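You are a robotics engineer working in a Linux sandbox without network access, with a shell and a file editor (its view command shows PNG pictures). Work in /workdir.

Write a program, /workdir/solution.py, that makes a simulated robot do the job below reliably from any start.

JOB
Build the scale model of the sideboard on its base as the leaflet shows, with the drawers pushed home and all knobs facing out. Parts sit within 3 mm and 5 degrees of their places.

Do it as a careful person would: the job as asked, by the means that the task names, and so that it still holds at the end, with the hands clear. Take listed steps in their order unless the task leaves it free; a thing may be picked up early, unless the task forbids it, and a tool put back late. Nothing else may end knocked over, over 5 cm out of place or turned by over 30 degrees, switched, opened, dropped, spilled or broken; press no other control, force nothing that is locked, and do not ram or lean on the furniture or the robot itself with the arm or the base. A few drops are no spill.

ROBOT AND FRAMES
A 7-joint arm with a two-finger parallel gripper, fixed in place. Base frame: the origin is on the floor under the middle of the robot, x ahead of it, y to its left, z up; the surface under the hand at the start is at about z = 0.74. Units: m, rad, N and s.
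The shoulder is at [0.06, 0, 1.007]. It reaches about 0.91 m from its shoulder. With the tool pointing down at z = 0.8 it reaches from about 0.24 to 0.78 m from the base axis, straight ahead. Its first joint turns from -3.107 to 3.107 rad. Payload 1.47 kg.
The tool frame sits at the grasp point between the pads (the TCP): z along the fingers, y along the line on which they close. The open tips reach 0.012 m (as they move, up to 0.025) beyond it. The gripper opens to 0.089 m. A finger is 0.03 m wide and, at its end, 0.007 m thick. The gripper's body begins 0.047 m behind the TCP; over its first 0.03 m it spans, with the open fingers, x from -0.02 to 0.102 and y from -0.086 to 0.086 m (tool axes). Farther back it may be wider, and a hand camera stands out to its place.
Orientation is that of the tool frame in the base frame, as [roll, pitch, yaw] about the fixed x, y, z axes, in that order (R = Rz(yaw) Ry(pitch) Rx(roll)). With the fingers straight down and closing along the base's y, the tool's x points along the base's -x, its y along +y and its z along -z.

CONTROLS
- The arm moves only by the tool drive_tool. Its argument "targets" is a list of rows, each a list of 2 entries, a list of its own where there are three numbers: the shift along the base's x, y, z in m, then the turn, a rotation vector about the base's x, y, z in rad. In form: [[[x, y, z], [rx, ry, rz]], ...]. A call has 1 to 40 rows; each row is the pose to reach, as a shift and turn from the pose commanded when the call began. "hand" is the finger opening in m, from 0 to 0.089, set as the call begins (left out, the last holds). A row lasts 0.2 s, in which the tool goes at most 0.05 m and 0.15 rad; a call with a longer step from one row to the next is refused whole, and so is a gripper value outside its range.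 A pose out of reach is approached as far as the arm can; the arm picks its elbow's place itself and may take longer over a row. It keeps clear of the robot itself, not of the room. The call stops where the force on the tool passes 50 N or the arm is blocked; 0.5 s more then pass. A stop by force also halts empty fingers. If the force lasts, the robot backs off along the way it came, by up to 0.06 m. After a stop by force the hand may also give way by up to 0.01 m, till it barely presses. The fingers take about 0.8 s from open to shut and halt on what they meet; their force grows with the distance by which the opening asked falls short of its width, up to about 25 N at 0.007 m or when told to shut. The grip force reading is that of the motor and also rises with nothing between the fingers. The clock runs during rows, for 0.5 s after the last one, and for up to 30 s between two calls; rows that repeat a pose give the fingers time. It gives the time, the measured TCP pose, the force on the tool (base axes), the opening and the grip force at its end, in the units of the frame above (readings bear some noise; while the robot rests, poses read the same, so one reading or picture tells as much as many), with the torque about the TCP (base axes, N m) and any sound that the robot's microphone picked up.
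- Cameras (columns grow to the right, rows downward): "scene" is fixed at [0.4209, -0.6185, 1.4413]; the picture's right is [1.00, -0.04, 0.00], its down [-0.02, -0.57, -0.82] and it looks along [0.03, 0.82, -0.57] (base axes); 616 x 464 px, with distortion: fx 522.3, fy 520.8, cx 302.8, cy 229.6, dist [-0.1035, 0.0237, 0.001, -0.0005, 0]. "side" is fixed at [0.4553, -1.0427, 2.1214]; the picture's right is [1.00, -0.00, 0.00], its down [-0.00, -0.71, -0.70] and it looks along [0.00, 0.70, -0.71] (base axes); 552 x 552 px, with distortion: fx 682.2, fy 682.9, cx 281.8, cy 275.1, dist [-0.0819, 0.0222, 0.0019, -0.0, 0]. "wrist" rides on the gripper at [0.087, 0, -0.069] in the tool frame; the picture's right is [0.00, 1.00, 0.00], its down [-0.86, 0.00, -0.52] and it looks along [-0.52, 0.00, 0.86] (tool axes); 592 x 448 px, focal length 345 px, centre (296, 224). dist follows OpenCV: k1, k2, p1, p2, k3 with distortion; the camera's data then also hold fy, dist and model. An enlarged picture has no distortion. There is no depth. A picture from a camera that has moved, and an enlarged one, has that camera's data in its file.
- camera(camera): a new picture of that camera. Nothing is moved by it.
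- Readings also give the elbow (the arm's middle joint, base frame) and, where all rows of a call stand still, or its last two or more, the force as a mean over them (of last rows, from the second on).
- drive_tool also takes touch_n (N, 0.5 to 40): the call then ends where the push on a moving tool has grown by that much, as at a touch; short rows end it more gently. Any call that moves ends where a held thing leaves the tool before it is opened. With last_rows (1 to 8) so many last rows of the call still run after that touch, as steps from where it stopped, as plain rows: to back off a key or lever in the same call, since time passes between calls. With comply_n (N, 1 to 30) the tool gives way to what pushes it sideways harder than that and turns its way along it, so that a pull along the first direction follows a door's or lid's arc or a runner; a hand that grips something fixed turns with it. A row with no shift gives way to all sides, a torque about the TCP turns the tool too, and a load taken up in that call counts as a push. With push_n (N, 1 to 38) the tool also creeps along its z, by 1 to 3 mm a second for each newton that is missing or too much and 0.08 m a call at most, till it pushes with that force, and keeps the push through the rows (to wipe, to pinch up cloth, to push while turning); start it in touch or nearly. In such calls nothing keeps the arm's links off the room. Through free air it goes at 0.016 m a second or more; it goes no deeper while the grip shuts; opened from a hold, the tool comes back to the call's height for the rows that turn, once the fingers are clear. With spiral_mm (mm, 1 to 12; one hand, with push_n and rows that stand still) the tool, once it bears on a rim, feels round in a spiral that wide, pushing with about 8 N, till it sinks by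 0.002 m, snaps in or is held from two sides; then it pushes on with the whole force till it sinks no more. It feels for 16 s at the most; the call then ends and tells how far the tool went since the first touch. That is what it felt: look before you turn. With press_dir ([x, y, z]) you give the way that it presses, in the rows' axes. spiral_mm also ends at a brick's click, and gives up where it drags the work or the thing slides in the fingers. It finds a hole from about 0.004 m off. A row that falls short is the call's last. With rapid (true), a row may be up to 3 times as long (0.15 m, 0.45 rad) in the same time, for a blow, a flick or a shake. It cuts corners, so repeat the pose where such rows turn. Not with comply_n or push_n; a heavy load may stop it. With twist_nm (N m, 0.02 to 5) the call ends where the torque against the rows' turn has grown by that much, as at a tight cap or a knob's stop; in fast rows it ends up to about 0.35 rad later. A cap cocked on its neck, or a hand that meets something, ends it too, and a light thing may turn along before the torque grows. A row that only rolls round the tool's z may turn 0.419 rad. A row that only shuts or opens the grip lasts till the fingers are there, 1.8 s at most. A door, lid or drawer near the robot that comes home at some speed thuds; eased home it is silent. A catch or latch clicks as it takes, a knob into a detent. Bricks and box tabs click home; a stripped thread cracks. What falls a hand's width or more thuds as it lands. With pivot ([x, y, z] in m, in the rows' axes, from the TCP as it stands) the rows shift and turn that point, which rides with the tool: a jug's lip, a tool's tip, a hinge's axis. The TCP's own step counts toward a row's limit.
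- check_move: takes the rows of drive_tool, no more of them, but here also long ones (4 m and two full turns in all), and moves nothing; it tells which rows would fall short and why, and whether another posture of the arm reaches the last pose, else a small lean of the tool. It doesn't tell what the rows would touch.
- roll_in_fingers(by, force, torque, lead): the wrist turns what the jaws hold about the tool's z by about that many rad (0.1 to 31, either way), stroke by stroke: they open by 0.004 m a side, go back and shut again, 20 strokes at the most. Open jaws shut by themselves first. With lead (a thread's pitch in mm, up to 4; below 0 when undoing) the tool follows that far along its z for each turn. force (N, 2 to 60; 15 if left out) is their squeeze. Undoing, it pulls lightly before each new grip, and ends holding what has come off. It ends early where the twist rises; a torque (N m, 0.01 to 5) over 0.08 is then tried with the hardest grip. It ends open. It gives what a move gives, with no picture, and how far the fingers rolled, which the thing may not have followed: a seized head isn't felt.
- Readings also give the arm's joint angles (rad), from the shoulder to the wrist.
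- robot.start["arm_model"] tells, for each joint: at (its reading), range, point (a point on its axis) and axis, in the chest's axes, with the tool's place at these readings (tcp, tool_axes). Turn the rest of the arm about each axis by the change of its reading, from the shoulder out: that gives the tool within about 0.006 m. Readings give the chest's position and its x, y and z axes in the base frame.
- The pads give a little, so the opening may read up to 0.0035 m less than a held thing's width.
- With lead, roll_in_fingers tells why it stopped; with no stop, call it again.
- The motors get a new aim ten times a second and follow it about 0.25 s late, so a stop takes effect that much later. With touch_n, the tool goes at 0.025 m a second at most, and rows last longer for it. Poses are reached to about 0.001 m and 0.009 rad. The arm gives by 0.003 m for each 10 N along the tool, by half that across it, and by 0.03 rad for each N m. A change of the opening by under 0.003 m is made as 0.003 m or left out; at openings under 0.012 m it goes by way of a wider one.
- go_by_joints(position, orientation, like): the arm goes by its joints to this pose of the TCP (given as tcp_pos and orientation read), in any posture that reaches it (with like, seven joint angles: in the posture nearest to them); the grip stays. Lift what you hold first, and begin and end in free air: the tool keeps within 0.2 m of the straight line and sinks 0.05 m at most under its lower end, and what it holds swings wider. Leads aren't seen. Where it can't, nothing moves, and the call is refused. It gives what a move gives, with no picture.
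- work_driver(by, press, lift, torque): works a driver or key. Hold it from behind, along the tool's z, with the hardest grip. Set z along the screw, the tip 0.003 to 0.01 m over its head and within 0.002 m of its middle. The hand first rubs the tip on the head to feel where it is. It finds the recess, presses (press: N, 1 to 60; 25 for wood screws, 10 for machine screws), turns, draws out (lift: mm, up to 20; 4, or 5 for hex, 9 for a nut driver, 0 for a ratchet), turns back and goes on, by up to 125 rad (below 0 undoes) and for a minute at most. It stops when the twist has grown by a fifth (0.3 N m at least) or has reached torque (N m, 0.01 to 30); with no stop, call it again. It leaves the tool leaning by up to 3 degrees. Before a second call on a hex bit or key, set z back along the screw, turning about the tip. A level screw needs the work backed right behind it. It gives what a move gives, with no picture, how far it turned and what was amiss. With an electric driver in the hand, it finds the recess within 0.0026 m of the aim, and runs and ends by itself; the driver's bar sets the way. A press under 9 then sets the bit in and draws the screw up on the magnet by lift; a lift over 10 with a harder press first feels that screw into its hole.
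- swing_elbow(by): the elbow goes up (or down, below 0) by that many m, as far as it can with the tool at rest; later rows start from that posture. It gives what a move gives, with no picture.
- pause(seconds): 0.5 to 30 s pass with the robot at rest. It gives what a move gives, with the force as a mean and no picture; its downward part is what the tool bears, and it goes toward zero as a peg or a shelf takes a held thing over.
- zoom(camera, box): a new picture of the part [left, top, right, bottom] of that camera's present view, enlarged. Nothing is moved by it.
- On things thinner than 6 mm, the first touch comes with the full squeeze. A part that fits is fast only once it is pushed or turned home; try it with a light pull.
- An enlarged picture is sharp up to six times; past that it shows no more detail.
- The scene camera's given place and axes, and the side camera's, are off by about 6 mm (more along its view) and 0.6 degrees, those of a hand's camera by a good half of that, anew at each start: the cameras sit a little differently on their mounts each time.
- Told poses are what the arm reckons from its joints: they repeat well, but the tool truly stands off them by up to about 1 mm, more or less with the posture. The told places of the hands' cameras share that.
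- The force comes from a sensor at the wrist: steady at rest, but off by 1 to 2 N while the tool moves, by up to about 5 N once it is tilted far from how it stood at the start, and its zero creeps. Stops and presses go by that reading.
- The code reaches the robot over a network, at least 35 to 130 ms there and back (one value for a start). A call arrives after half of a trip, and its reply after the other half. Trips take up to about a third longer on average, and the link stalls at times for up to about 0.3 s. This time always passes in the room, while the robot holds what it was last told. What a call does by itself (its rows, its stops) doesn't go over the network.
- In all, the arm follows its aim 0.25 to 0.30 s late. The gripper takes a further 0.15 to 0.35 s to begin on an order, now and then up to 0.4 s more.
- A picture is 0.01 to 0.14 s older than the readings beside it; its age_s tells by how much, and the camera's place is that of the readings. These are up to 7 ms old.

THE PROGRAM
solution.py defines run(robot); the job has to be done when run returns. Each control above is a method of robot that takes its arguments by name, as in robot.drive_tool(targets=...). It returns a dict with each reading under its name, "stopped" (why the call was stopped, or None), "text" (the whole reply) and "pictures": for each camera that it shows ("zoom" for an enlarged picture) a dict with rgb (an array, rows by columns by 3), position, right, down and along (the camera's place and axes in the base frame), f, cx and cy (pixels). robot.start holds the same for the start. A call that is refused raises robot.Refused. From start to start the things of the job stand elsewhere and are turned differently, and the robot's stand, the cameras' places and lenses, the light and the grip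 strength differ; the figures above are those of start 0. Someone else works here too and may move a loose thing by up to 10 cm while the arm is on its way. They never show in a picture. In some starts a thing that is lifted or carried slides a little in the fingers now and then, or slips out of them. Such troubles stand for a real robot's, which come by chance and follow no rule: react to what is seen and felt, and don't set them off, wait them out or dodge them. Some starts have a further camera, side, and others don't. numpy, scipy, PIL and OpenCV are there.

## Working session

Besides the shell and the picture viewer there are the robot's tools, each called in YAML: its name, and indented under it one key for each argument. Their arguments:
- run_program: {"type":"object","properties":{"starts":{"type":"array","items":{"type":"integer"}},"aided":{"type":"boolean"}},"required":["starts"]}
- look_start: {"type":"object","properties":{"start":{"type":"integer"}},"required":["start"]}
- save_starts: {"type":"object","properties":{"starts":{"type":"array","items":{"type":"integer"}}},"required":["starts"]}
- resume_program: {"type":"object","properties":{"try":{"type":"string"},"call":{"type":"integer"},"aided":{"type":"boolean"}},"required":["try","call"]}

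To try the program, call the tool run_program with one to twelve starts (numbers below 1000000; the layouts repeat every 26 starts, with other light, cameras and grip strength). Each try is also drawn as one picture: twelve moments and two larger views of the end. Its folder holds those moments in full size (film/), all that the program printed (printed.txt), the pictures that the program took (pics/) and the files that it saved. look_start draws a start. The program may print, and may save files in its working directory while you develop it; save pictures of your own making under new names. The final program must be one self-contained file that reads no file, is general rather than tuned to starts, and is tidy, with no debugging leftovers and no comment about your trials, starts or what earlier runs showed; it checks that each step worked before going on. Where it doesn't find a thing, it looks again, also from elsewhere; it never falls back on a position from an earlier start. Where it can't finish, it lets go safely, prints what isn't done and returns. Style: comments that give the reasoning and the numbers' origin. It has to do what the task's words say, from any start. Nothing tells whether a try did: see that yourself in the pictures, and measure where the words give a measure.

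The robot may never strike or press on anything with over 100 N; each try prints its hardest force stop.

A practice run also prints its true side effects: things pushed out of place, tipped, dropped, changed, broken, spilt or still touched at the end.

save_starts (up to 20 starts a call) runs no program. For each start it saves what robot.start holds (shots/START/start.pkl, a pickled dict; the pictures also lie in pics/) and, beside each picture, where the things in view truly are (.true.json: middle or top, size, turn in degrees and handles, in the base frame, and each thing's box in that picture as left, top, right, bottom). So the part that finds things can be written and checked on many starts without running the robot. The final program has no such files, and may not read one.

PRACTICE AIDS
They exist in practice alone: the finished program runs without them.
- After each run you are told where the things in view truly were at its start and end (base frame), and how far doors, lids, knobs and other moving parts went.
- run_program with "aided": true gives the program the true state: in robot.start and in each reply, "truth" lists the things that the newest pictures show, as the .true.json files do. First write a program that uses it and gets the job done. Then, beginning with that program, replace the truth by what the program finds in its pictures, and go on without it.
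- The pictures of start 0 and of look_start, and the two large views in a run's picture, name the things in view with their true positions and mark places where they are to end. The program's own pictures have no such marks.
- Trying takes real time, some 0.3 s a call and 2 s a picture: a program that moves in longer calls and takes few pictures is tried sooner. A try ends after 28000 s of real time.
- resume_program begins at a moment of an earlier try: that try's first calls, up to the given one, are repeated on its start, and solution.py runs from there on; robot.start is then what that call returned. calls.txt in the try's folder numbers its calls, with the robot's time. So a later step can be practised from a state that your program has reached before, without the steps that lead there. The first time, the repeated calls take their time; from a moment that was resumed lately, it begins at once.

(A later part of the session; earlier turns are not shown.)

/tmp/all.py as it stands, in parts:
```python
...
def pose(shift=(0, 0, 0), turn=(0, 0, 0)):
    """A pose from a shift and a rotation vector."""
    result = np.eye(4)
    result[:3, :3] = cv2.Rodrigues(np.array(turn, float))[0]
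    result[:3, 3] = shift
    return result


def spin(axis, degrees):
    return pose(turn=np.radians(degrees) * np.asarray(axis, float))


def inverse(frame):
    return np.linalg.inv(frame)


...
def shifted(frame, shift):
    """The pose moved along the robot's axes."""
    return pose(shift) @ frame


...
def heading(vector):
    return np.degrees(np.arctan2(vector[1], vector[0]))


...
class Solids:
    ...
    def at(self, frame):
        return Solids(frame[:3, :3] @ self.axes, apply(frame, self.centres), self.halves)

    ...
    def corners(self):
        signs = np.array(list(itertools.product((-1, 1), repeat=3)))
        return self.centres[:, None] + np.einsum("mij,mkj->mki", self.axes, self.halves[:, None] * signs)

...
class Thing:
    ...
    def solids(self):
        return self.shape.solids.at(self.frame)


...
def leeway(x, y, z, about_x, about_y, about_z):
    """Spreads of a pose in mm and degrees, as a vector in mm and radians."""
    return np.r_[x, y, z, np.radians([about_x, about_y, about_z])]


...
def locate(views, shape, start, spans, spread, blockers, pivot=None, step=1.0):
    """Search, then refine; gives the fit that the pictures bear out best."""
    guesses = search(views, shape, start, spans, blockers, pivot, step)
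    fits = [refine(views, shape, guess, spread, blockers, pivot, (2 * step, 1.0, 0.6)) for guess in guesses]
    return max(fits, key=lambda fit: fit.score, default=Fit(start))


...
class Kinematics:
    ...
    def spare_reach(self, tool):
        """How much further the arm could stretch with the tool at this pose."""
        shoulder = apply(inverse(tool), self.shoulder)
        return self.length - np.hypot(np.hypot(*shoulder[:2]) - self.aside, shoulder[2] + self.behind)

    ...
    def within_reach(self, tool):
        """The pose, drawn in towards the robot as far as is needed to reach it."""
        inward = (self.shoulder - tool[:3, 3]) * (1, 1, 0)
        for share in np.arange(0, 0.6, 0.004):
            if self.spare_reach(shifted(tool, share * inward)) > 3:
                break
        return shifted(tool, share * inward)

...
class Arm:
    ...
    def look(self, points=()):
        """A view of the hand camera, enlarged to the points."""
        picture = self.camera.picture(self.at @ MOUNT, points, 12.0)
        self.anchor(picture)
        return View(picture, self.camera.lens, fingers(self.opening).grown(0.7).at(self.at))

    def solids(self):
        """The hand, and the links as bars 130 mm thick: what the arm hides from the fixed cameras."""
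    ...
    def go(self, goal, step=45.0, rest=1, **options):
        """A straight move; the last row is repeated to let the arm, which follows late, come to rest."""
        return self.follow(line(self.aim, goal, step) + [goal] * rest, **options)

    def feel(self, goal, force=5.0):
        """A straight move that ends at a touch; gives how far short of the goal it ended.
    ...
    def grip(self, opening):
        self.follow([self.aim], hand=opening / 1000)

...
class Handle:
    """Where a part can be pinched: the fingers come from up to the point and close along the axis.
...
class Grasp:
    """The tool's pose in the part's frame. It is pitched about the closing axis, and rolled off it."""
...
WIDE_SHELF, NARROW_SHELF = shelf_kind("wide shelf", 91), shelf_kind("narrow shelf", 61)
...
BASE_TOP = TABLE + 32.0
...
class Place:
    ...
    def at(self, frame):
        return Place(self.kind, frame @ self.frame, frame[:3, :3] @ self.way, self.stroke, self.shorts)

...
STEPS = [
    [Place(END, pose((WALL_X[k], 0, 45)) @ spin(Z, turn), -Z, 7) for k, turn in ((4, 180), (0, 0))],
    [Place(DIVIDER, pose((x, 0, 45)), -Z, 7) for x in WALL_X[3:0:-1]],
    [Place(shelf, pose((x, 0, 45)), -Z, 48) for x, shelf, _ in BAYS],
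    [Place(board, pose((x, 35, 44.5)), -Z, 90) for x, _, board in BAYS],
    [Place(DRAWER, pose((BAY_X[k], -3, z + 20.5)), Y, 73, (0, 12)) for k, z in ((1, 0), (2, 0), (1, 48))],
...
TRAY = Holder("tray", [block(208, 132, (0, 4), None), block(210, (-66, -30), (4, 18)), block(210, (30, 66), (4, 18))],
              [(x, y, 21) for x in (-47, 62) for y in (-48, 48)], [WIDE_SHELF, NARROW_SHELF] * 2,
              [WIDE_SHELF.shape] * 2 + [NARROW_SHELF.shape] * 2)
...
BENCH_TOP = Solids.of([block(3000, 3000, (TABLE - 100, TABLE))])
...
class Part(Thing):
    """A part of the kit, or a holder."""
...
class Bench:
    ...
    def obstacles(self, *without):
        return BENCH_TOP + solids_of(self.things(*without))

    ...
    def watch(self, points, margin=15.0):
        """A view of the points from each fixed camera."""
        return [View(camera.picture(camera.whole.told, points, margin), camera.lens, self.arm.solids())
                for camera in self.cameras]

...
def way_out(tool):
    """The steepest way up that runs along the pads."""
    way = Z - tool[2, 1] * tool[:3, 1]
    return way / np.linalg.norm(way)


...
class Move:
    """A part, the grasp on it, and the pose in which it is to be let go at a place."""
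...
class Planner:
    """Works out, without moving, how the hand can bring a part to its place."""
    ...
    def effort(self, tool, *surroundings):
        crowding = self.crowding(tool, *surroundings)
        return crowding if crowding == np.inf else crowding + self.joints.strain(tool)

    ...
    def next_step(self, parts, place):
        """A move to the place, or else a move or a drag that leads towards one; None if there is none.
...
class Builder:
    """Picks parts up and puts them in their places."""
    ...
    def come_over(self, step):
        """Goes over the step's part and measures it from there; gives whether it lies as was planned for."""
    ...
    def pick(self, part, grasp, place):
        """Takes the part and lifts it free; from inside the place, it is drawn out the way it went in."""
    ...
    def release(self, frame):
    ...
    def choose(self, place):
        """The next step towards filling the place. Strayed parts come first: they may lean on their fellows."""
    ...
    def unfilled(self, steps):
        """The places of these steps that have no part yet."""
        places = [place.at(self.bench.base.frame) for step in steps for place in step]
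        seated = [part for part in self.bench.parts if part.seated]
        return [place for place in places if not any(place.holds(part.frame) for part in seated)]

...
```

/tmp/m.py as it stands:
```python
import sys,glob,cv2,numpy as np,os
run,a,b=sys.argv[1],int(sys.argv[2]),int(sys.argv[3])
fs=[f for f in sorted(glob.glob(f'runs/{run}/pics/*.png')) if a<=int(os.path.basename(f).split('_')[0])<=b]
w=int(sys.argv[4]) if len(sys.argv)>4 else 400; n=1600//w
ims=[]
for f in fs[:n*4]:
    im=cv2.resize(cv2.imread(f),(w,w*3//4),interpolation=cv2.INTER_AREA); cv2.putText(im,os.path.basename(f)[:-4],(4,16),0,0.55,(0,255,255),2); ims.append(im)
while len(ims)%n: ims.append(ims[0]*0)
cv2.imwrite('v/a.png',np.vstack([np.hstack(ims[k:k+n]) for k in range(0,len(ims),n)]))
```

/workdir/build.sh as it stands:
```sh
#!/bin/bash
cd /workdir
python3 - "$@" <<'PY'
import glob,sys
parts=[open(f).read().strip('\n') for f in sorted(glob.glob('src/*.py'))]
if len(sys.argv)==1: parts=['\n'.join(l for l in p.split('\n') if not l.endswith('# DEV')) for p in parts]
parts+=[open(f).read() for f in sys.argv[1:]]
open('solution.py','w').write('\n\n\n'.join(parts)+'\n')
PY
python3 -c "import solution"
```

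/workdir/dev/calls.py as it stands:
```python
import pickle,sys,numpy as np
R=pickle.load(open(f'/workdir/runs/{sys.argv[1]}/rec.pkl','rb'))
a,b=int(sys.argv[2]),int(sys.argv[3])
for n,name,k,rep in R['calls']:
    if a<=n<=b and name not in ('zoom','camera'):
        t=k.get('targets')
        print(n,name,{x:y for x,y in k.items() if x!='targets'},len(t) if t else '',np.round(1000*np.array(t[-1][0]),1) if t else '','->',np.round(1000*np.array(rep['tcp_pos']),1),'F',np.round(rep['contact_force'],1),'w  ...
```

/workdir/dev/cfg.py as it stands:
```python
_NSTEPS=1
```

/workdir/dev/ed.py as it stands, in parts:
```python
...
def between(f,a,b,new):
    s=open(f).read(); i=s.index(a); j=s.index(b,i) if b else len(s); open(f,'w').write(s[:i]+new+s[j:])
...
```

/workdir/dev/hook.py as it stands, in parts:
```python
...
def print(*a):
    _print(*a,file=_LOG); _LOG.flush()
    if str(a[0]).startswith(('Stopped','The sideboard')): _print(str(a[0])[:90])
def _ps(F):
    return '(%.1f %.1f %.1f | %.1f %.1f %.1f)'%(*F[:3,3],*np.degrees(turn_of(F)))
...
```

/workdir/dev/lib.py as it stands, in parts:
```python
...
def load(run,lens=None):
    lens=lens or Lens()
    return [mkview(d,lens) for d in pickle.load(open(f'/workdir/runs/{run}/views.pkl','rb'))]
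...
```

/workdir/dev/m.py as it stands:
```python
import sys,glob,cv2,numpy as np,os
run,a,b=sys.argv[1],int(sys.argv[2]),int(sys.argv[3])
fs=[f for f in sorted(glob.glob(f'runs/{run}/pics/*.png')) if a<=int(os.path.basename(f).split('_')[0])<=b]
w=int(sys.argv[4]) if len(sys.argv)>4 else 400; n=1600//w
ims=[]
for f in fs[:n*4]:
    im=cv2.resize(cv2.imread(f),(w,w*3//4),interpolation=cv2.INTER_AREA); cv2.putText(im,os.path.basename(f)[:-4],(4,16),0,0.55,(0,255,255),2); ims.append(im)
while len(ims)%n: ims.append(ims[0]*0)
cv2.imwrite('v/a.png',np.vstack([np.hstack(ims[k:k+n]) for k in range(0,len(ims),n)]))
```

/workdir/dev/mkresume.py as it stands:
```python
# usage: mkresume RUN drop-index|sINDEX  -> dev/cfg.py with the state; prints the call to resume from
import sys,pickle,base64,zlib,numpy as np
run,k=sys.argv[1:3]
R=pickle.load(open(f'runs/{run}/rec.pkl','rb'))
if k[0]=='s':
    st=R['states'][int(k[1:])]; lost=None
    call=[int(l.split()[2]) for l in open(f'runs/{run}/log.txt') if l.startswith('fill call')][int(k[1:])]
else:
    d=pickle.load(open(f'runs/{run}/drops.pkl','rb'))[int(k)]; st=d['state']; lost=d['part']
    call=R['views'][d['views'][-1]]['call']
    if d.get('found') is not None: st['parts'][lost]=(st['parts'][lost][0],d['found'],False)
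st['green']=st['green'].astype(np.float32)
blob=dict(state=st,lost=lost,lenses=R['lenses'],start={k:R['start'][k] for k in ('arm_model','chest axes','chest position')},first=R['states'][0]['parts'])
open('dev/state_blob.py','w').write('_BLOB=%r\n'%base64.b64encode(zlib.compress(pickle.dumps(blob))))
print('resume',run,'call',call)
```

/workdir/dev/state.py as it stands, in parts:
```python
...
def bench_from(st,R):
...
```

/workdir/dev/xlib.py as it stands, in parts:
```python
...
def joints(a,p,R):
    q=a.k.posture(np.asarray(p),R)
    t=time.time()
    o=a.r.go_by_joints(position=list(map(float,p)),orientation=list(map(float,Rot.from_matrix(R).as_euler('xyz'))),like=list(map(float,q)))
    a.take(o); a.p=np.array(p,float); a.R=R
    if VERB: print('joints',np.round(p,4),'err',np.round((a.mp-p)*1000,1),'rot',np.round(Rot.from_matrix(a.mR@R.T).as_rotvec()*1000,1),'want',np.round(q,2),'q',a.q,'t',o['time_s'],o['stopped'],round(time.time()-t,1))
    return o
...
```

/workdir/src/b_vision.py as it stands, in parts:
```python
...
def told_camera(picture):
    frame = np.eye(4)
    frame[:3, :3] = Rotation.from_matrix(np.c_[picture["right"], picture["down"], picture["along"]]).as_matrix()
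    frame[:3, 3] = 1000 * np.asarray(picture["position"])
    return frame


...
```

```bash
cd /workdir; dev/py dev/mkresume.py 054_start17 s6; cat > dev/exp.py <<'EOF'
def _exp(self):
    arm,bench=self.arm,self.bench
    part=[p for p in bench.parts if p.kind is WIDE_SHELF and not p.seated][0]
    place=self.unfilled(STEPS[:1])[0]
    step=self.choose(place); self.come_over(step); g=step.grasp
    tool=part.frame@g.tool
    arm.go(shifted(tool,15*way_out(tool))); arm.feel(tool)
    pts=part.solids().corners()
    for o in (68,62,58,54,50,44):
        arm.grip(o)
        v=arm.look(pts); w=bench.watch(pts,5.)
        print(o,arm.opening,_ps(arm.at),arm.force,v.number)
Builder.build=_exp
EOF
./build.sh dev/hook.py dev/state_blob.py dev/resume.py dev/cfg.py dev/exp.py
```

```text
resume 054_start17 call 202
```

resume_program:
  try: "054_start17"
  call: 202

```text
start 17: the program ran to its end; ended at 347 s after 23 calls; force stops 0; side effects: none; picture: runs/055_start17/film.png
truly, at the start (base frame, m): model end middle [0.028, 0.549, 0.8], turned -56.0 degrees; model divider middle [0.003, 0.587, 0.8], turned -56.0 degrees; model divider middle [0.054, 0.511, 0.8], turned -56.0 degrees; model divider middle [0.106, 0.434, 0.8], turned -56.0 degrees; model end middle [0.08, 0.472, 0.8], turned 124.0 degrees; wide model shelf middle [0.201, 0.667, 0.761], turned -26.0 degrees; wide model backboard middle [0.619, 0.095, 0.793], turned -58.0 degrees; narrow model shelf middle [0.298, 0.618, 0.761], turned -26.0 degrees; narrow model backboard middle [0.555, 0.054, 0.793], turned -58.0 degrees; narrow model shelf middle [0.341, 0.704, 0.761], turned -26.0 degrees; narrow model backboard middle [0.587, 0.074, 0.793], turned -58.0 degrees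; wide model shelf middle [0.243, 0.753, 0.761], turned -26.0 degrees; wide model backboard middle [0.651, 0.115, 0.793], turned -58.0 degrees; model drawer middle [0.694, -0.09, 0.76], turned -66.0 degrees; model drawer middle [0.747, 0.162, 0.76], turned 36.0 degrees; model drawer middle [0.839, 0.059, 0.76], turned 55.0 degrees
truly, at the end (base frame, m): model end middle [0.292, 0.465, 0.817], turned -45.0 degrees; model divider middle [0.363, 0.394, 0.817], turned -45.0 degrees; model divider middle [0.414, 0.343, 0.817], turned -45.0 degrees; model divider middle [0.464, 0.292, 0.817], turned -45.0 degrees; model end middle [0.535, 0.221, 0.817], turned 135.0 degrees; wide model shelf middle [0.326, 0.43, 0.817], turned -45.0 degrees; wide model backboard middle [0.619, 0.095, 0.793], turned -58.0 degrees; narrow model shelf middle [0.298, 0.616, 0.761], turned -26.0 degrees; narrow model backboard middle [0.555, 0.054, 0.793], turned -58.0 degrees; narrow model shelf middle [0.34, 0.703, 0.761], turned -26.0 degrees; narrow model backboard middle [0.587, 0.074, 0.793], turned -58.0 degrees; wide model shelf middle [0.247, 0.764, 0.761], turned -30.0 degrees; wide model backboard middle [0.651, 0.115, 0.793], turned -58.0 degrees; model drawer middle [0.694, -0.09, 0.76], turned -66.0 degrees; model drawer middle [0.747, 0.162, 0.76], turned 36.0 degrees; model drawer middle [0.839, 0.059, 0.76], turned 55.0 degrees
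Stopped: the part slipped out of the fingers
end t=347 cpu=1
```

```bash
cd /workdir; cat runs/055_start17/log.txt | cut -c1-200; dev/py dev/calls.py 055_start17 1 40; ls runs/055_start17/pics/*.png; dev/py dev/m.py 055_start17 0 999 400
```

```text
    #0 come_over locate WIDE_SHELF pics [3] score 0.99 shown 46 d=(-0.1 -0.5 -0.1 | 0.1 0.2 0.1)
68 67.5 (239.3 748.7 777.0 | -41.1 -168.8 -20.5) [1.  0.3 0. ] 4
62 61.6 (239.2 748.7 777.1 | -41.1 -168.8 -20.5) [0.8 0.2 0.1] 7
58 57.6 (239.2 748.8 777.1 | -41.1 -168.8 -20.5) [1.  0.3 0. ] 10
      call 22 t=344 drive_tool stopped: stopped in row 1: the held thing left the tool; the commanded pose is now the measured one F=[1.2, 0.6, 0.2] w=44.5
Stopped: the part slipped out of the fingers
4 pause {'seconds': 0.5}   -> [326.5 431.6 878.3] F [ 0.7 -0.1 -0.1] w 62.7 g 0.1 
5 drive_tool {'hand': 0.068} 26 [-63.  256.4  40. ] -> [263.6 688.1 918.6] F [0.9 0.  0.4] w 67.5 g 0.0 
6 drive_tool {'hand': 0.068} 11 [-28.3  52.8 -96.8] -> [235.4 740.4 821.2] F [ 0.9  0.5 -0.1] w 67.5 g 0.1 
8 drive_tool {} 2 [  2.6   6.6 -29.4] -> [238.  747.  792.2] F [1.  0.4 0.1] w 67.5 g 0.0 
9 drive_tool {'touch_n': 5.0} 12 [  1.5   2.7 -14.7] -> [239.4 750.2 777.5] F [0.8 0.4 0. ] w 67.5 g 0.0 
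10 drive_tool {'hand': 0.068} 1 [0. 0. 0.] -> [239.3 750.1 777.3] F [1.  0.3 0. ] w 67.5 g 0.0 
14 drive_tool {'hand': 0.062} 1 [0. 0. 0.] -> [239.3 750.1 777.3] F [0.8 0.2 0.1] w 61.6 g 0.1 
18 drive_tool {'hand': 0.058} 1 [0. 0. 0.] -> [239.3 750.1 777.3] F [1.  0.3 0. ] w 57.6 g 0.0 
22 drive_tool {'hand': 0.054} 1 [0. 0. 0.] -> [239.8 750.1 777.6] F [1.2 0.6 0.2] w 44.5 g 0.1 stopped in row 1: the held thing left the tool; th
23 drive_tool {} 8 [-12.2 -50.9 280. ] -> [ 227.8  699.5 1056.9] F [ 1.   0.4 -0.1] w 53.6 g 0.1 
runs/055_start17/pics/231_zoom.png
runs/055_start17/pics/232_wrist.png
runs/055_start17/pics/233_scene.png
runs/055_start17/pics/234_side.png
runs/055_start17/pics/238_zoom.png
runs/055_start17/pics/242_zoom.png
runs/055_start17/pics/243_zoom.png
runs/055_start17/pics/244_zoom.png
runs/055_start17/pics/246_zoom.png
runs/055_start17/pics/247_zoom.png
runs/055_start17/pics/248_zoom.png
runs/055_start17/pics/251_zoom.png
runs/055_start17/pics/252_zoom.png
runs/055_start17/pics/253_zoom.png
```

View /workdir/v/a.png

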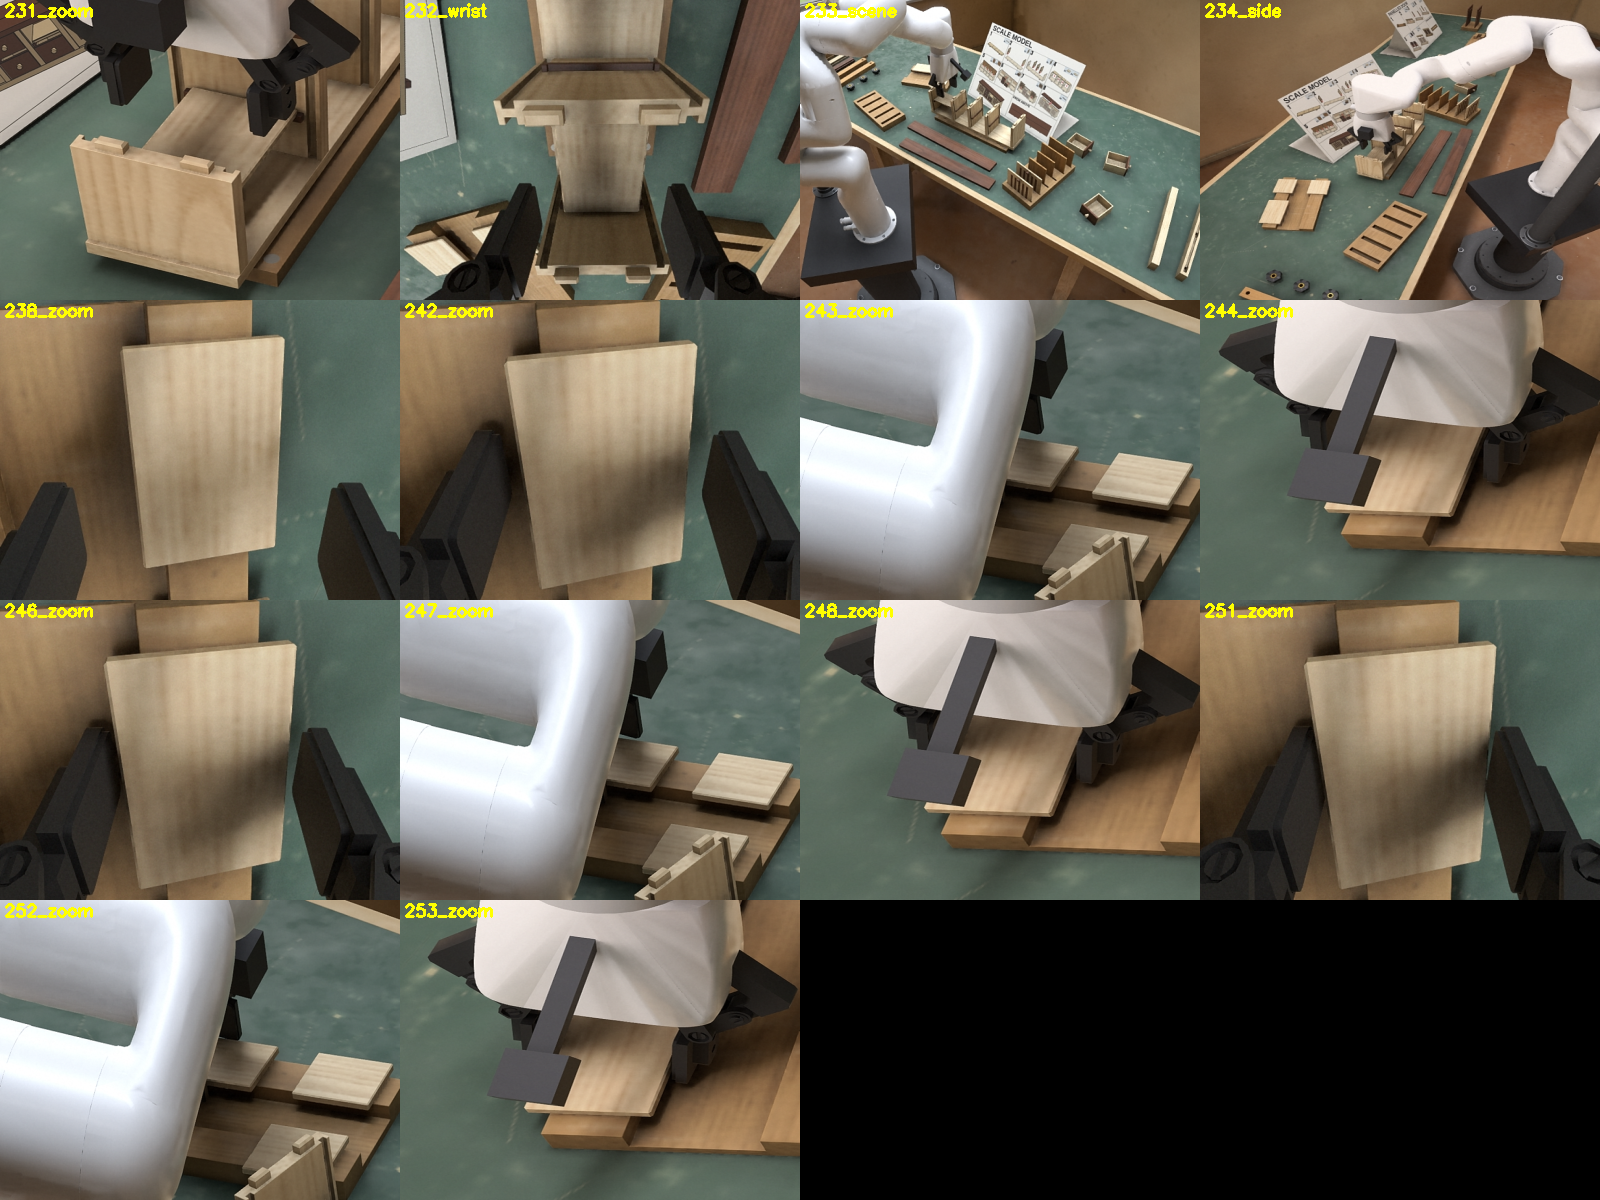

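```bash
cd /workdir; cat > dev/t_shelf.py <<'EOF'
from dev.state import *
import multiprocessing as mp
R=pickle.load(open('runs/054_start17/rec.pkl','rb'))
FAR=[(17,243,753,-26),(19,247,791,-72),(20,325,728,-74),(21,345,670,-20),(22,248,760,-45),(23,257,786,-51),(24,664,565,-90),(10,181,777,-41),(15,215,727,-38),(2,215,781,-39),(99,250,790,-22),(98,260,810,-30)]
def one(c):
    n,x,y,a=c
    b=bench_from(R['states'][6],R); pl=Planner(b.arm.joints,b); J=b.arm.joints
    fr=pose((x,y,761))@spin(Z,a)
    tray=Part(TRAY,shifted(fr@pose((47,-48,0)),-21*Z)); part=Part(WIDE_SHELF,fr)
    other=Part(NARROW_SHELF,tray.frame@pose((62,48,21)))
    obs=BENCH_TOP+tray.solids()+other.solids()
    out=f'{n}: r={np.hypot(x-60,y):.0f} phi={heading((x-60,y))-a-90:.0f}'
    for roll in (0,4,8,10,12):
      for depth in (10,8,6.3,4.7):
        best=[]
        for x0 in (0,27.5):
          h=Handle((x0,0,3),Z,Y,56,(depth,),0,(roll,-roll))
          for turn in part.kind.alike:
            for flip in (-1,1):
              for pitch in h.pitches:
                for r in set(h.rolls):
                  g=Grasp(h,turn,depth,flip,pitch,r); tool=part.frame@g.tool
                  if tool[2,2]>-0.4 or J.spare_reach(tool)<2: continue
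                  e=pl.effort(tool,(56,68),obs)
                  if e<np.inf: best.append((round(e+abs(pitch)/20+1.5*(x0>0),1),x0,abs(pitch),round(J.spare_reach(tool))))
        if best:
            o=min(best); out+=f'\n    roll {roll} d{depth}: cost {o[0]} x{o[1]} pitch {o[2]} spare {o[3]}'; break
      if best and depth==10 and o[3]>10 and o[2]<31: break
    return out
if __name__=='__main__':
    with mp.Pool(2) as p:
        for o in p.imap(one,FAR,1): print(o)
EOF
dev/py -m dev.t_shelf
```

```text
17: r=775 phi=12
    roll 8 d10: cost 4.1 x27.5 pitch 30 spare 3
    roll 10 d10: cost 3.3 x0 pitch 45 spare 9
    roll 12 d8: cost 2.8 x0 pitch 45 spare 17
19: r=813 phi=59
    roll 0 d10: cost 2.0 x0 pitch 30 spare 8
    roll 4 d10: cost 1.5 x0 pitch 30 spare 16
20: r=775 phi=54
    roll 0 d10: cost 1.3 x0 pitch 18 spare 9
    roll 4 d10: cost 0.9 x0 pitch 18 spare 19
21: r=728 phi=-3
    roll 4 d10: cost 0.0 x0 pitch 0 spare 15
22: r=783 phi=31
    roll 0 d10: cost 2.4 x0 pitch 45 spare 12
    roll 4 d10: cost 1.7 x0 pitch 30 spare 12
23: r=810 phi=37
    roll 0 d10: cost 3.4 x0 pitch 60 spare 10
    roll 4 d10: cost 2.3 x0 pitch 45 spare 14
    roll 8 d10: cost 2.4 x0 pitch 30 spare 7
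    roll 10 d10: cost 2.9 x0 pitch 45 spare 32
    roll 12 d8: cost 2.8 x0 pitch 45 spare 37
24: r=827 phi=43
    roll 0 d10: cost 3.4 x0 pitch 60 spare 10
    roll 4 d10: cost 2.6 x0 pitch 45 spare 10
    roll 8 d10: cost 2.4 x0 pitch 45 spare 20
    roll 10 d10: cost 2.9 x0 pitch 45 spare 25
    roll 12 d8: cost 2.8 x0 pitch 45 spare 30
10: r=786 phi=32
    roll 0 d10: cost 2.5 x0 pitch 45 spare 12
    roll 4 d10: cost 1.8 x0 pitch 30 spare 10
    roll 8 d10: cost 1.8 x0 pitch 30 spare 24
15: r=743 phi=26
    roll 0 d10: cost 1.1 x0 pitch 18 spare 12
2: r=796 phi=28
    roll 4 d10: cost 2.9 x0 pitch 45 spare 6
    roll 8 d10: cost 2.3 x0 pitch 30 spare 8
    roll 10 d10: cost 2.9 x0 pitch 45 spare 27
    roll 12 d8: cost 2.8 x0 pitch 45 spare 34
99: r=813 phi=8
98: r=834 phi=16
```

```bash
cd /workdir; cat > /tmp/e.py <<'EOF'
from dev.ed import *
between(D,'''    # On the tray the tips pass below the shelf''','''    handles += [Handle((0, 0, 3), Z, X, length''','''    # On the tray the tips pass below the shelf, so at the end of the reach the hand can lean outwards until the
    # inner finger nears the tray's floor. The outer one then needs 6 mm of the edge, or it rides over it.
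    handles = [Handle((x, 0, 3), Z, Y, 56, depths, 1.5 * (x > 0), {-roll, roll}) for x in (0, length / 2 - 18)
               for roll, depths in ((0, (10, 4.7)), (4, (10,)), (8, (9,)), (12, (8, 6.3)))]
''')
EOF
PYTHONPATH=. python3 /tmp/e.py; cat > dev/t_shelf2.py <<'EOF'
from dev.t_plan2 import *
R=pickle.load(open('runs/054_start17/rec.pkl','rb'))
FAR=[(17,243,753,-26,414,343,-45),(19,247,791,-72,414,414,-45),(20,325,728,-74,485,343,-45),(21,345,670,-20,555,272,-45),(22,248,760,-45,449,379,-45),(23,257,786,-51,449,450,-45),(24,664,565,-90,535,150,-90),(10,181,777,-41,414,414,-45),(15,215,727,-38,414,343,-45),(2,215,781,-39,414,414,-45)]
def one(c):
    n,x,y,a,bx,by,ba=c; out=f'{n}: '
    for kind,off in ((WIDE_SHELF,(0,0,0)),(NARROW_SHELF,(109,0,0))):
        b=bench_from(R['states'][6],R); pl=Planner(b.arm.joints,b)
        ch=pose((bx,by,BASE_TOP))@spin(Z,ba)@inverse(b.base.frame)
        b.parts=[p for p in b.parts if p.seated]
        for t in b.fixtures+b.parts: t.frame=ch@t.frame
        fr=pose((x,y,761))@spin(Z,a)
        tray=Part(TRAY,shifted(fr@pose((47,-48,0)),-21*Z)); part=Part(kind,fr@pose(off)); b.holders=[tray]
        b.parts+=[part]+[Part(NARROW_SHELF,tray.frame@pose((62,s,21))) for s in (-48,48) if kind is WIDE_SHELF]
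        place=[q for q in (p.at(b.base.frame) for p in STEPS[2] if p.kind is kind)][1]
        for it in range(3):
            t=time.process_time(); s=pl.next_step([part],place)
            if s is None or isinstance(s,Drag): out+=' NONE/drag'; break
            g=s.grasp; out+=f" [{'place' if s.place is place else 'stage'} roll {np.degrees(np.arcsin(abs(g.tool[2,1]))):.0f} pitch {np.degrees(np.arcsin(abs(g.tool[2,0]))):.0f} d{g.depth:.1f} c{g.cost:.1f}/{s.cost:.1f} sp{b.arm.joints.spare_reach(part.frame@g.tool):.0f} {time.process_time()-t:.0f}s]"
            if s.place is place: break
            part.frame=s.goal
        out+=' ||'
    return out
if __name__=='__main__':
    with mp.Pool(2) as p:
        for o in p.imap(one,FAR,1): print(o)
EOF
dev/py -m dev.t_shelf2
```

```text
17:  [place roll 12 pitch 8 d12.1 c4.4/5.5 sp9 0s] || [place roll 8 pitch 8 d12.9 c2.4/3.4 sp4 0s] ||
19:  [place roll 0 pitch 30 d10.0 c1.5/2.5 sp8 0s] || [place roll 0 pitch 8 d10.0 c0.4/0.4 sp31 0s] ||
20:  [place roll 0 pitch 18 d10.0 c0.9/1.3 sp9 0s] || [place roll 0 pitch 0 d10.0 c0.0/0.0 sp35 0s] ||
21:  [place roll 4 pitch 0 d12.0 c1.0/1.0 sp15 0s] || [place roll 4 pitch 8 d12.0 c1.4/1.9 sp7 0s] ||
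22:  [place roll 8 pitch 18 d12.9 c2.9/3.5 sp8 0s] || [place roll 0 pitch 18 d10.0 c0.9/0.9 sp20 0s] ||
23:  [place roll 10 pitch 30 d12.1 c5.5/6.5 sp19 0s] || [place roll 0 pitch 18 d10.0 c0.9/1.2 sp10 0s] ||
24:  [place roll 10 pitch 30 d12.1 c5.5/7.0 sp7 0s] || [place roll 0 pitch 18 d10.0 c0.9/1.2 sp11 0s] ||
10:  [place roll 8 pitch 18 d12.9 c2.9/3.7 sp6 0s] || [place roll 0 pitch 18 d10.0 c0.9/0.9 sp19 0s] ||
15:  [place roll 0 pitch 18 d10.0 c0.9/1.1 sp12 0s] || [place roll 0 pitch 0 d10.0 c0.0/0.0 sp22 0s] ||
2:  [place roll 11 pitch 18 d12.1 c4.9/6.1 sp6 0s] || [place roll 8 pitch 8 d12.9 c2.4/2.6 sp19 0s] ||
```

```bash
cd /workdir; cat > dev/exp.py <<'EOF'
def _exp(self):
    arm,bench=self.arm,self.bench
    part=[p for p in bench.parts if p.kind is WIDE_SHELF and not p.seated][0]
    place=self.unfilled(STEPS[:1])[0]; home=part.frame
    for roll,depth,pitch in ((8,9,30),(12,8,45),(12,6.3,8),(12,6.3,0),(12,6.3,18),(12,5.6,8),(12,5.2,8)):
        h=Handle((0,0,3),Z,Y,56,(depth,),0,(roll,-roll)); obs=bench.obstacles(part)
        gs=[Grasp(h,np.eye(4),depth,f,p,r) for f in (-1,1) for p in (pitch,-pitch) for r in h.rolls]
        es=[self.planner.effort(part.frame@g.tool,(56,68),obs) for g in gs]
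        if min(es)==np.inf: print('skip',roll,depth,pitch); continue
        g=gs[int(np.argmin(es))]
        self.come_over(Move(part,g,place,place.frame,0)); before=part.frame
        self.pick(part,g,place)
        pts=part.shape.solids.at(arm.at@self.held).corners()
        views=[arm.look(pts)]+bench.watch(pts,5.)
        fit=locate(views,part.shape,arm.at@self.held,leeway(4,4,4,12,8,8),leeway(2,2,2,2,2,2),obs,step=2.)
        print('RESULT',roll,depth,pitch,'w',arm.opening,'vs held',_ps(inverse(arm.at@self.held)@fit.frame),round(fit.score,2))
        self.held=inverse(arm.at)@fit.frame
        goal=home@inverse(self.held)
        goal=arm.joints.within_reach(goal)
        arm.go(shifted(goal,4*Z)); arm.feel(shifted(goal,-2*Z),3.); self.release(arm.at@self.held)
Builder.build=_exp
EOF
./build.sh dev/hook.py dev/state_blob.py dev/resume.py dev/cfg.py dev/exp.py
```

```text
(no output)
```

resume_program:
  try: "054_start17"
  call: 202

```text
start 17: the program ran to its end; ended at 381 s after 40 calls; force stops 0; side effects: none; picture: runs/056_start17/film.png
truly, at the start (base frame, m): model end middle [0.028, 0.549, 0.8], turned -56.0 degrees; model divider middle [0.003, 0.587, 0.8], turned -56.0 degrees; model divider middle [0.054, 0.511, 0.8], turned -56.0 degrees; model divider middle [0.106, 0.434, 0.8], turned -56.0 degrees; model end middle [0.08, 0.472, 0.8], turned 124.0 degrees; wide model shelf middle [0.201, 0.667, 0.761], turned -26.0 degrees; wide model backboard middle [0.619, 0.095, 0.793], turned -58.0 degrees; narrow model shelf middle [0.298, 0.618, 0.761], turned -26.0 degrees; narrow model backboard middle [0.555, 0.054, 0.793], turned -58.0 degrees; narrow model shelf middle [0.341, 0.704, 0.761], turned -26.0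 degrees; narrow model backboard middle [0.587, 0.074, 0.793], turned -58.0 degrees; wide model shelf middle [0.243, 0.753, 0.761], turned -26.0 degrees; wide model backboard middle [0.651, 0.115, 0.793], turned -58.0 degrees; model drawer middle [0.694, -0.09, 0.76], turned -66.0 degrees; model drawer middle [0.747, 0.162, 0.76], turned 36.0 degrees; model drawer middle [0.839, 0.059, 0.76], turned 55.0 degrees
truly, at the end (base frame, m): model end middle [0.292, 0.465, 0.817], turned -45.0 degrees; model divider middle [0.363, 0.394, 0.817], turned -45.0 degrees; model divider middle [0.414, 0.343, 0.817], turned -45.0 degrees; model divider middle [0.464, 0.292, 0.817], turned -45.0 degrees; model end middle [0.535, 0.221, 0.817], turned 135.0 degrees; wide model shelf middle [0.326, 0.43, 0.817], turned -45.0 degrees; wide model backboard middle [0.619, 0.095, 0.793], turned -58.0 degrees; narrow model shelf middle [0.298, 0.617, 0.761], turned -26.0 degrees; narrow model backboard middle [0.555, 0.054, 0.793], turned -58.0 degrees; narrow model shelf middle [0.34, 0.703, 0.761], turned -26.0 degrees; narrow model backboard middle [0.587, 0.074, 0.793], turned -58.0 degrees; wide model shelf middle [0.259, 0.783, 0.754], turned -26.0 degrees; wide model backboard middle [0.651, 0.115, 0.793], turned -58.0 degrees; model drawer middle [0.694, -0.09, 0.76], turned -66.0 degrees; model drawer middle [0.747, 0.162, 0.76], turned 36.0 degrees; model drawer middle [0.839, 0.059, 0.76], turned 55.0 degrees
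Stopped: the fingers did not close on the wide shelf
end t=381 cpu=1
```

```bash
cd /workdir; cat $(ls -d runs/056*)/log.txt | cut -c1-200
```

```text
    #0 come_over locate WIDE_SHELF pics [3] score 1.00 shown 39 d=(-0.3 -0.6 -0.2 | 0.0 0.2 -0.1)
pick call 7 t=335 cpu=1: wide shelf at (242.1 751.9 760.9 | 0.0 0.2 -26.5) tilt 0 cost 3.50 w 56 d 13 tool [ 76. 771. 777.  75.  27. -15.]
    #1 _exp locate WIDE_SHELF pics [4, 5, 6] score 0.90 shown 55 d=(-0.1 0.2 -0.2 | -1.3 0.8 -1.2)
RESULT 8 9 30 w 57.3 vs held (-0.1 0.2 -0.2 | -1.3 0.8 -1.2) 0.9
      call 16 t=345 drive_tool stopped: stopped in row 5: the force on the tool changed by as much as was asked; the commanded pose now lies on the row's line, as far along as the tool got F=[1.6, 0.3
skip 12 8 45
skip 12 6.3 8
skip 12 6.3 0
    #2 come_over locate WIDE_SHELF pics [7] score 0.99 shown 46 d=(0.1 -0.2 0.1 | 0.1 0.1 0.1)
pick call 21 t=355 cpu=1: wide shelf at (242.7 751.7 761.2 | 0.0 0.2 -26.6) tilt 0 cost 3.90 w 56 d 12 tool [  77.  770.  777. -105.   15.  -16.]
    #3 _exp locate WIDE_SHELF pics [8, 9, 10] score 0.84 shown 107 d=(-2.8 -0.8 0.3 | -2.7 0.1 -4.2)
RESULT 12 6.3 18 w 55.199999999999996 vs held (-2.8 -0.8 0.3 | -2.7 0.1 -4.2) 0.84
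      call 30 t=365 drive_tool stopped: stopped in row 5: the force on the tool changed by as much as was asked; the commanded pose now lies on the row's line, as far along as the tool got F=[1.3, 0.5
    #4 come_over locate WIDE_SHELF pics [11] score 0.58 shown 52 d=(3.0 0.1 0.0 | -0.0 0.1 0.4)
    #5 come_over locate WIDE_SHELF pics [11] score 0.82 shown 46 d=(2.3 -0.1 -1.1 | -0.6 0.8 0.7)
pick call 34 t=369 cpu=1: wide shelf at (244.5 751.6 762.1 | -0.4 1.0 -25.7) tilt 1 cost 3.40 w 56 d 11 tool [  76.  770.  777. -103.    6.  -13.]
Stopped: the fingers did not close on the wide shelf
```

```bash
cd /workdir; cat > /tmp/e.py <<'EOF'
from dev.ed import *
between(D,'''    # On the tray the tips pass below the shelf''','''    handles += [Handle((0, 0, 3), Z, X, length''','''    # On the tray the tips pass below the shelf. At the end of its reach the hand can lean out by 10 degrees: then the
    # inner finger nearly meets the tray's floor, 20 mm down, and the outer one is still too deep to ride over the edge.
    handles = [Handle((x, 0, 3), Z, Y, 56, depths, 1.5 * (x > 0), {-roll, roll}) for x in (0, length / 2 - 18)
               for roll, depths in ((0, (10, 4.7)), (4, (10,)), (7, (9,)), (10, (8,)))]
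''')
EOF
PYTHONPATH=. python3 /tmp/e.py; dev/py -m dev.t_shelf2
```

```text
17:  [place roll 10 pitch 18 d12.9 c3.4/4.5 sp6 0s] || [place roll 10 pitch 0 d12.9 c2.5/3.4 sp11 0s] ||
19:  [place roll 0 pitch 30 d10.0 c1.5/2.5 sp8 0s] || [place roll 0 pitch 8 d10.0 c0.4/0.4 sp31 0s] ||
20:  [place roll 0 pitch 18 d10.0 c0.9/1.3 sp9 0s] || [place roll 0 pitch 0 d10.0 c0.0/0.0 sp35 0s] ||
21:  [place roll 4 pitch 0 d12.0 c1.0/1.0 sp15 0s] || [place roll 7 pitch 0 d12.4 c1.8/1.8 sp14 0s] ||
22:  [place roll 7 pitch 18 d12.4 c2.6/3.3 sp5 0s] || [place roll 0 pitch 18 d10.0 c0.9/0.9 sp20 0s] ||
23:  [stage roll 3 pitch 45 d12.0 c3.2/5.0 sp14 0s] [place roll 0 pitch 8 d10.0 c0.4/0.6 sp12 0s] || [place roll 0 pitch 18 d10.0 c0.9/1.2 sp10 0s] ||
24:  [stage roll 3 pitch 45 d12.0 c3.2/5.5 sp10 0s] [place roll 0 pitch 18 d10.0 c0.9/0.9 sp19 0s] || [place roll 0 pitch 18 d10.0 c0.9/1.2 sp11 0s] ||
10:  [place roll 7 pitch 18 d12.4 c2.6/3.5 sp2 0s] || [place roll 0 pitch 18 d10.0 c0.9/0.9 sp19 0s] ||
15:  [place roll 0 pitch 18 d10.0 c0.9/1.1 sp12 0s] || [place roll 0 pitch 0 d10.0 c0.0/0.0 sp22 0s] ||
2:  [stage roll 3 pitch 45 d12.0 c3.2/5.0 sp6 0s] [place roll 0 pitch 0 d10.0 c0.0/0.2 sp12 0s] || [place roll 7 pitch 8 d12.4 c2.1/2.2 sp15 0s] ||
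```

```bash
cd /workdir; cat > /tmp/c.py <<'EOF'
import glob,json,numpy as np,cv2
out=[]
for d in sorted(glob.glob('runs/05[123]_*')+glob.glob('runs/048_*')):
    for c in ('scene','side'):
        try: j=json.load(open(f'{d}/pics/000_{c}.json'))
        except: continue
        P=np.array(j['position']); Rm=np.c_[j['right'],j['down'],j['along']]
        s=(np.array([-0.16,0.12,1.3])-P)@Rm; px=s[:2]/s[2]*j['f']+(j['cx'],j['cy'])
        im=cv2.imread(f'{d}/pics/000_{c}.png')
        if s[2]>0 and 0<px[0]<im.shape[1] and 0<px[1]<im.shape[0]:
            print(d,c,P.round(2),px.round()); im=cv2.resize(im,(400,300)); cv2.putText(im,d[-8:]+c,(4,16),0,0.55,(0,255,255),2); out.append(im)
out=out[:16]
while len(out)%4: out.append(out[0]*0)
cv2.imwrite('v/a.png',np.vstack([np.hstack(out[k:k+4]) for k in range(0,len(out),4)]))
print(j)
EOF
dev/py /tmp/c.py
```

```text
runs/048_start157 side [-0.88  0.72  2.1 ] [506. 253.]
runs/048_start160 scene [ 0.68 -0.4   1.71] [31.  7.]
runs/048_start162 scene [-0.62  0.89  1.69] [583. 116.]
runs/048_start164 side [-0.93  0.55  1.95] [468. 268.]
runs/048_start165 scene [-0.53  0.75  1.81] [585. 181.]
runs/048_start165 side [0.18 0.96 1.62] [510.  49.]
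runs/048_start166 scene [-0.71  0.72  2.26] [500. 251.]
runs/048_start167 scene [0.3  1.07 1.63] [602.  67.]
runs/051_start168 side [-0.88  0.52  2.  ] [476. 296.]
runs/051_start182 scene [-1.09  0.75  1.82] [476. 160.]
runs/051_start183 side [-1.01  0.62  1.99] [496. 242.]
runs/051_start184 side [ 0.86 -1.18  1.82] [38. 77.]
runs/051_start188 scene [-0.43  0.39  1.59] [579. 223.]
runs/051_start190 scene [ 1.28 -1.05  1.9 ] [110.  52.]
runs/051_start191 scene [-0.62  0.74  1.71] [577. 148.]
runs/051_start191 side [-1.28  1.08  2.23] [436. 226.]
runs/051_start193 scene [-0.34  1.14  1.96] [508. 198.]
runs/052_start208 side [ 0.94 -1.14  1.84] [39. 92.]
runs/053_start13 scene [-0.33  0.35  1.49] [616. 235.]
runs/053_start14 scene [-0.32  0.1   1.64] [315. 365.]
runs/053_start15 side [ 0.88 -1.66  2.1 ] [ 58. 153.]
runs/053_start18 scene [-0.31  0.35  1.64] [566. 305.]
runs/053_start18 side [0.76 0.83 1.62] [429.  30.]
runs/053_start19 scene [-0.94  0.7   2.03] [488. 200.]
runs/053_start20 side [-1.13  1.28  2.21] [476. 221.]
runs/053_start23 scene [-0.84  0.5   2.12] [475. 260.]
{'position': [0.2328, 0.9522, 1.485], 'right': [-0.9555, -0.295, 0.0], 'down': [-0.1893, 0.613, -0.7671], 'along': [0.2263, -0.733, -0.6415], 'f': 541.3, 'cx': 281.8, 'cy': 275.1, 'fy': 541.8, 'dist': [-0.0819, 0.0222, 0.0019, -0.0, 0], 'model': 'radial', 'age_s': 0.114}
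```

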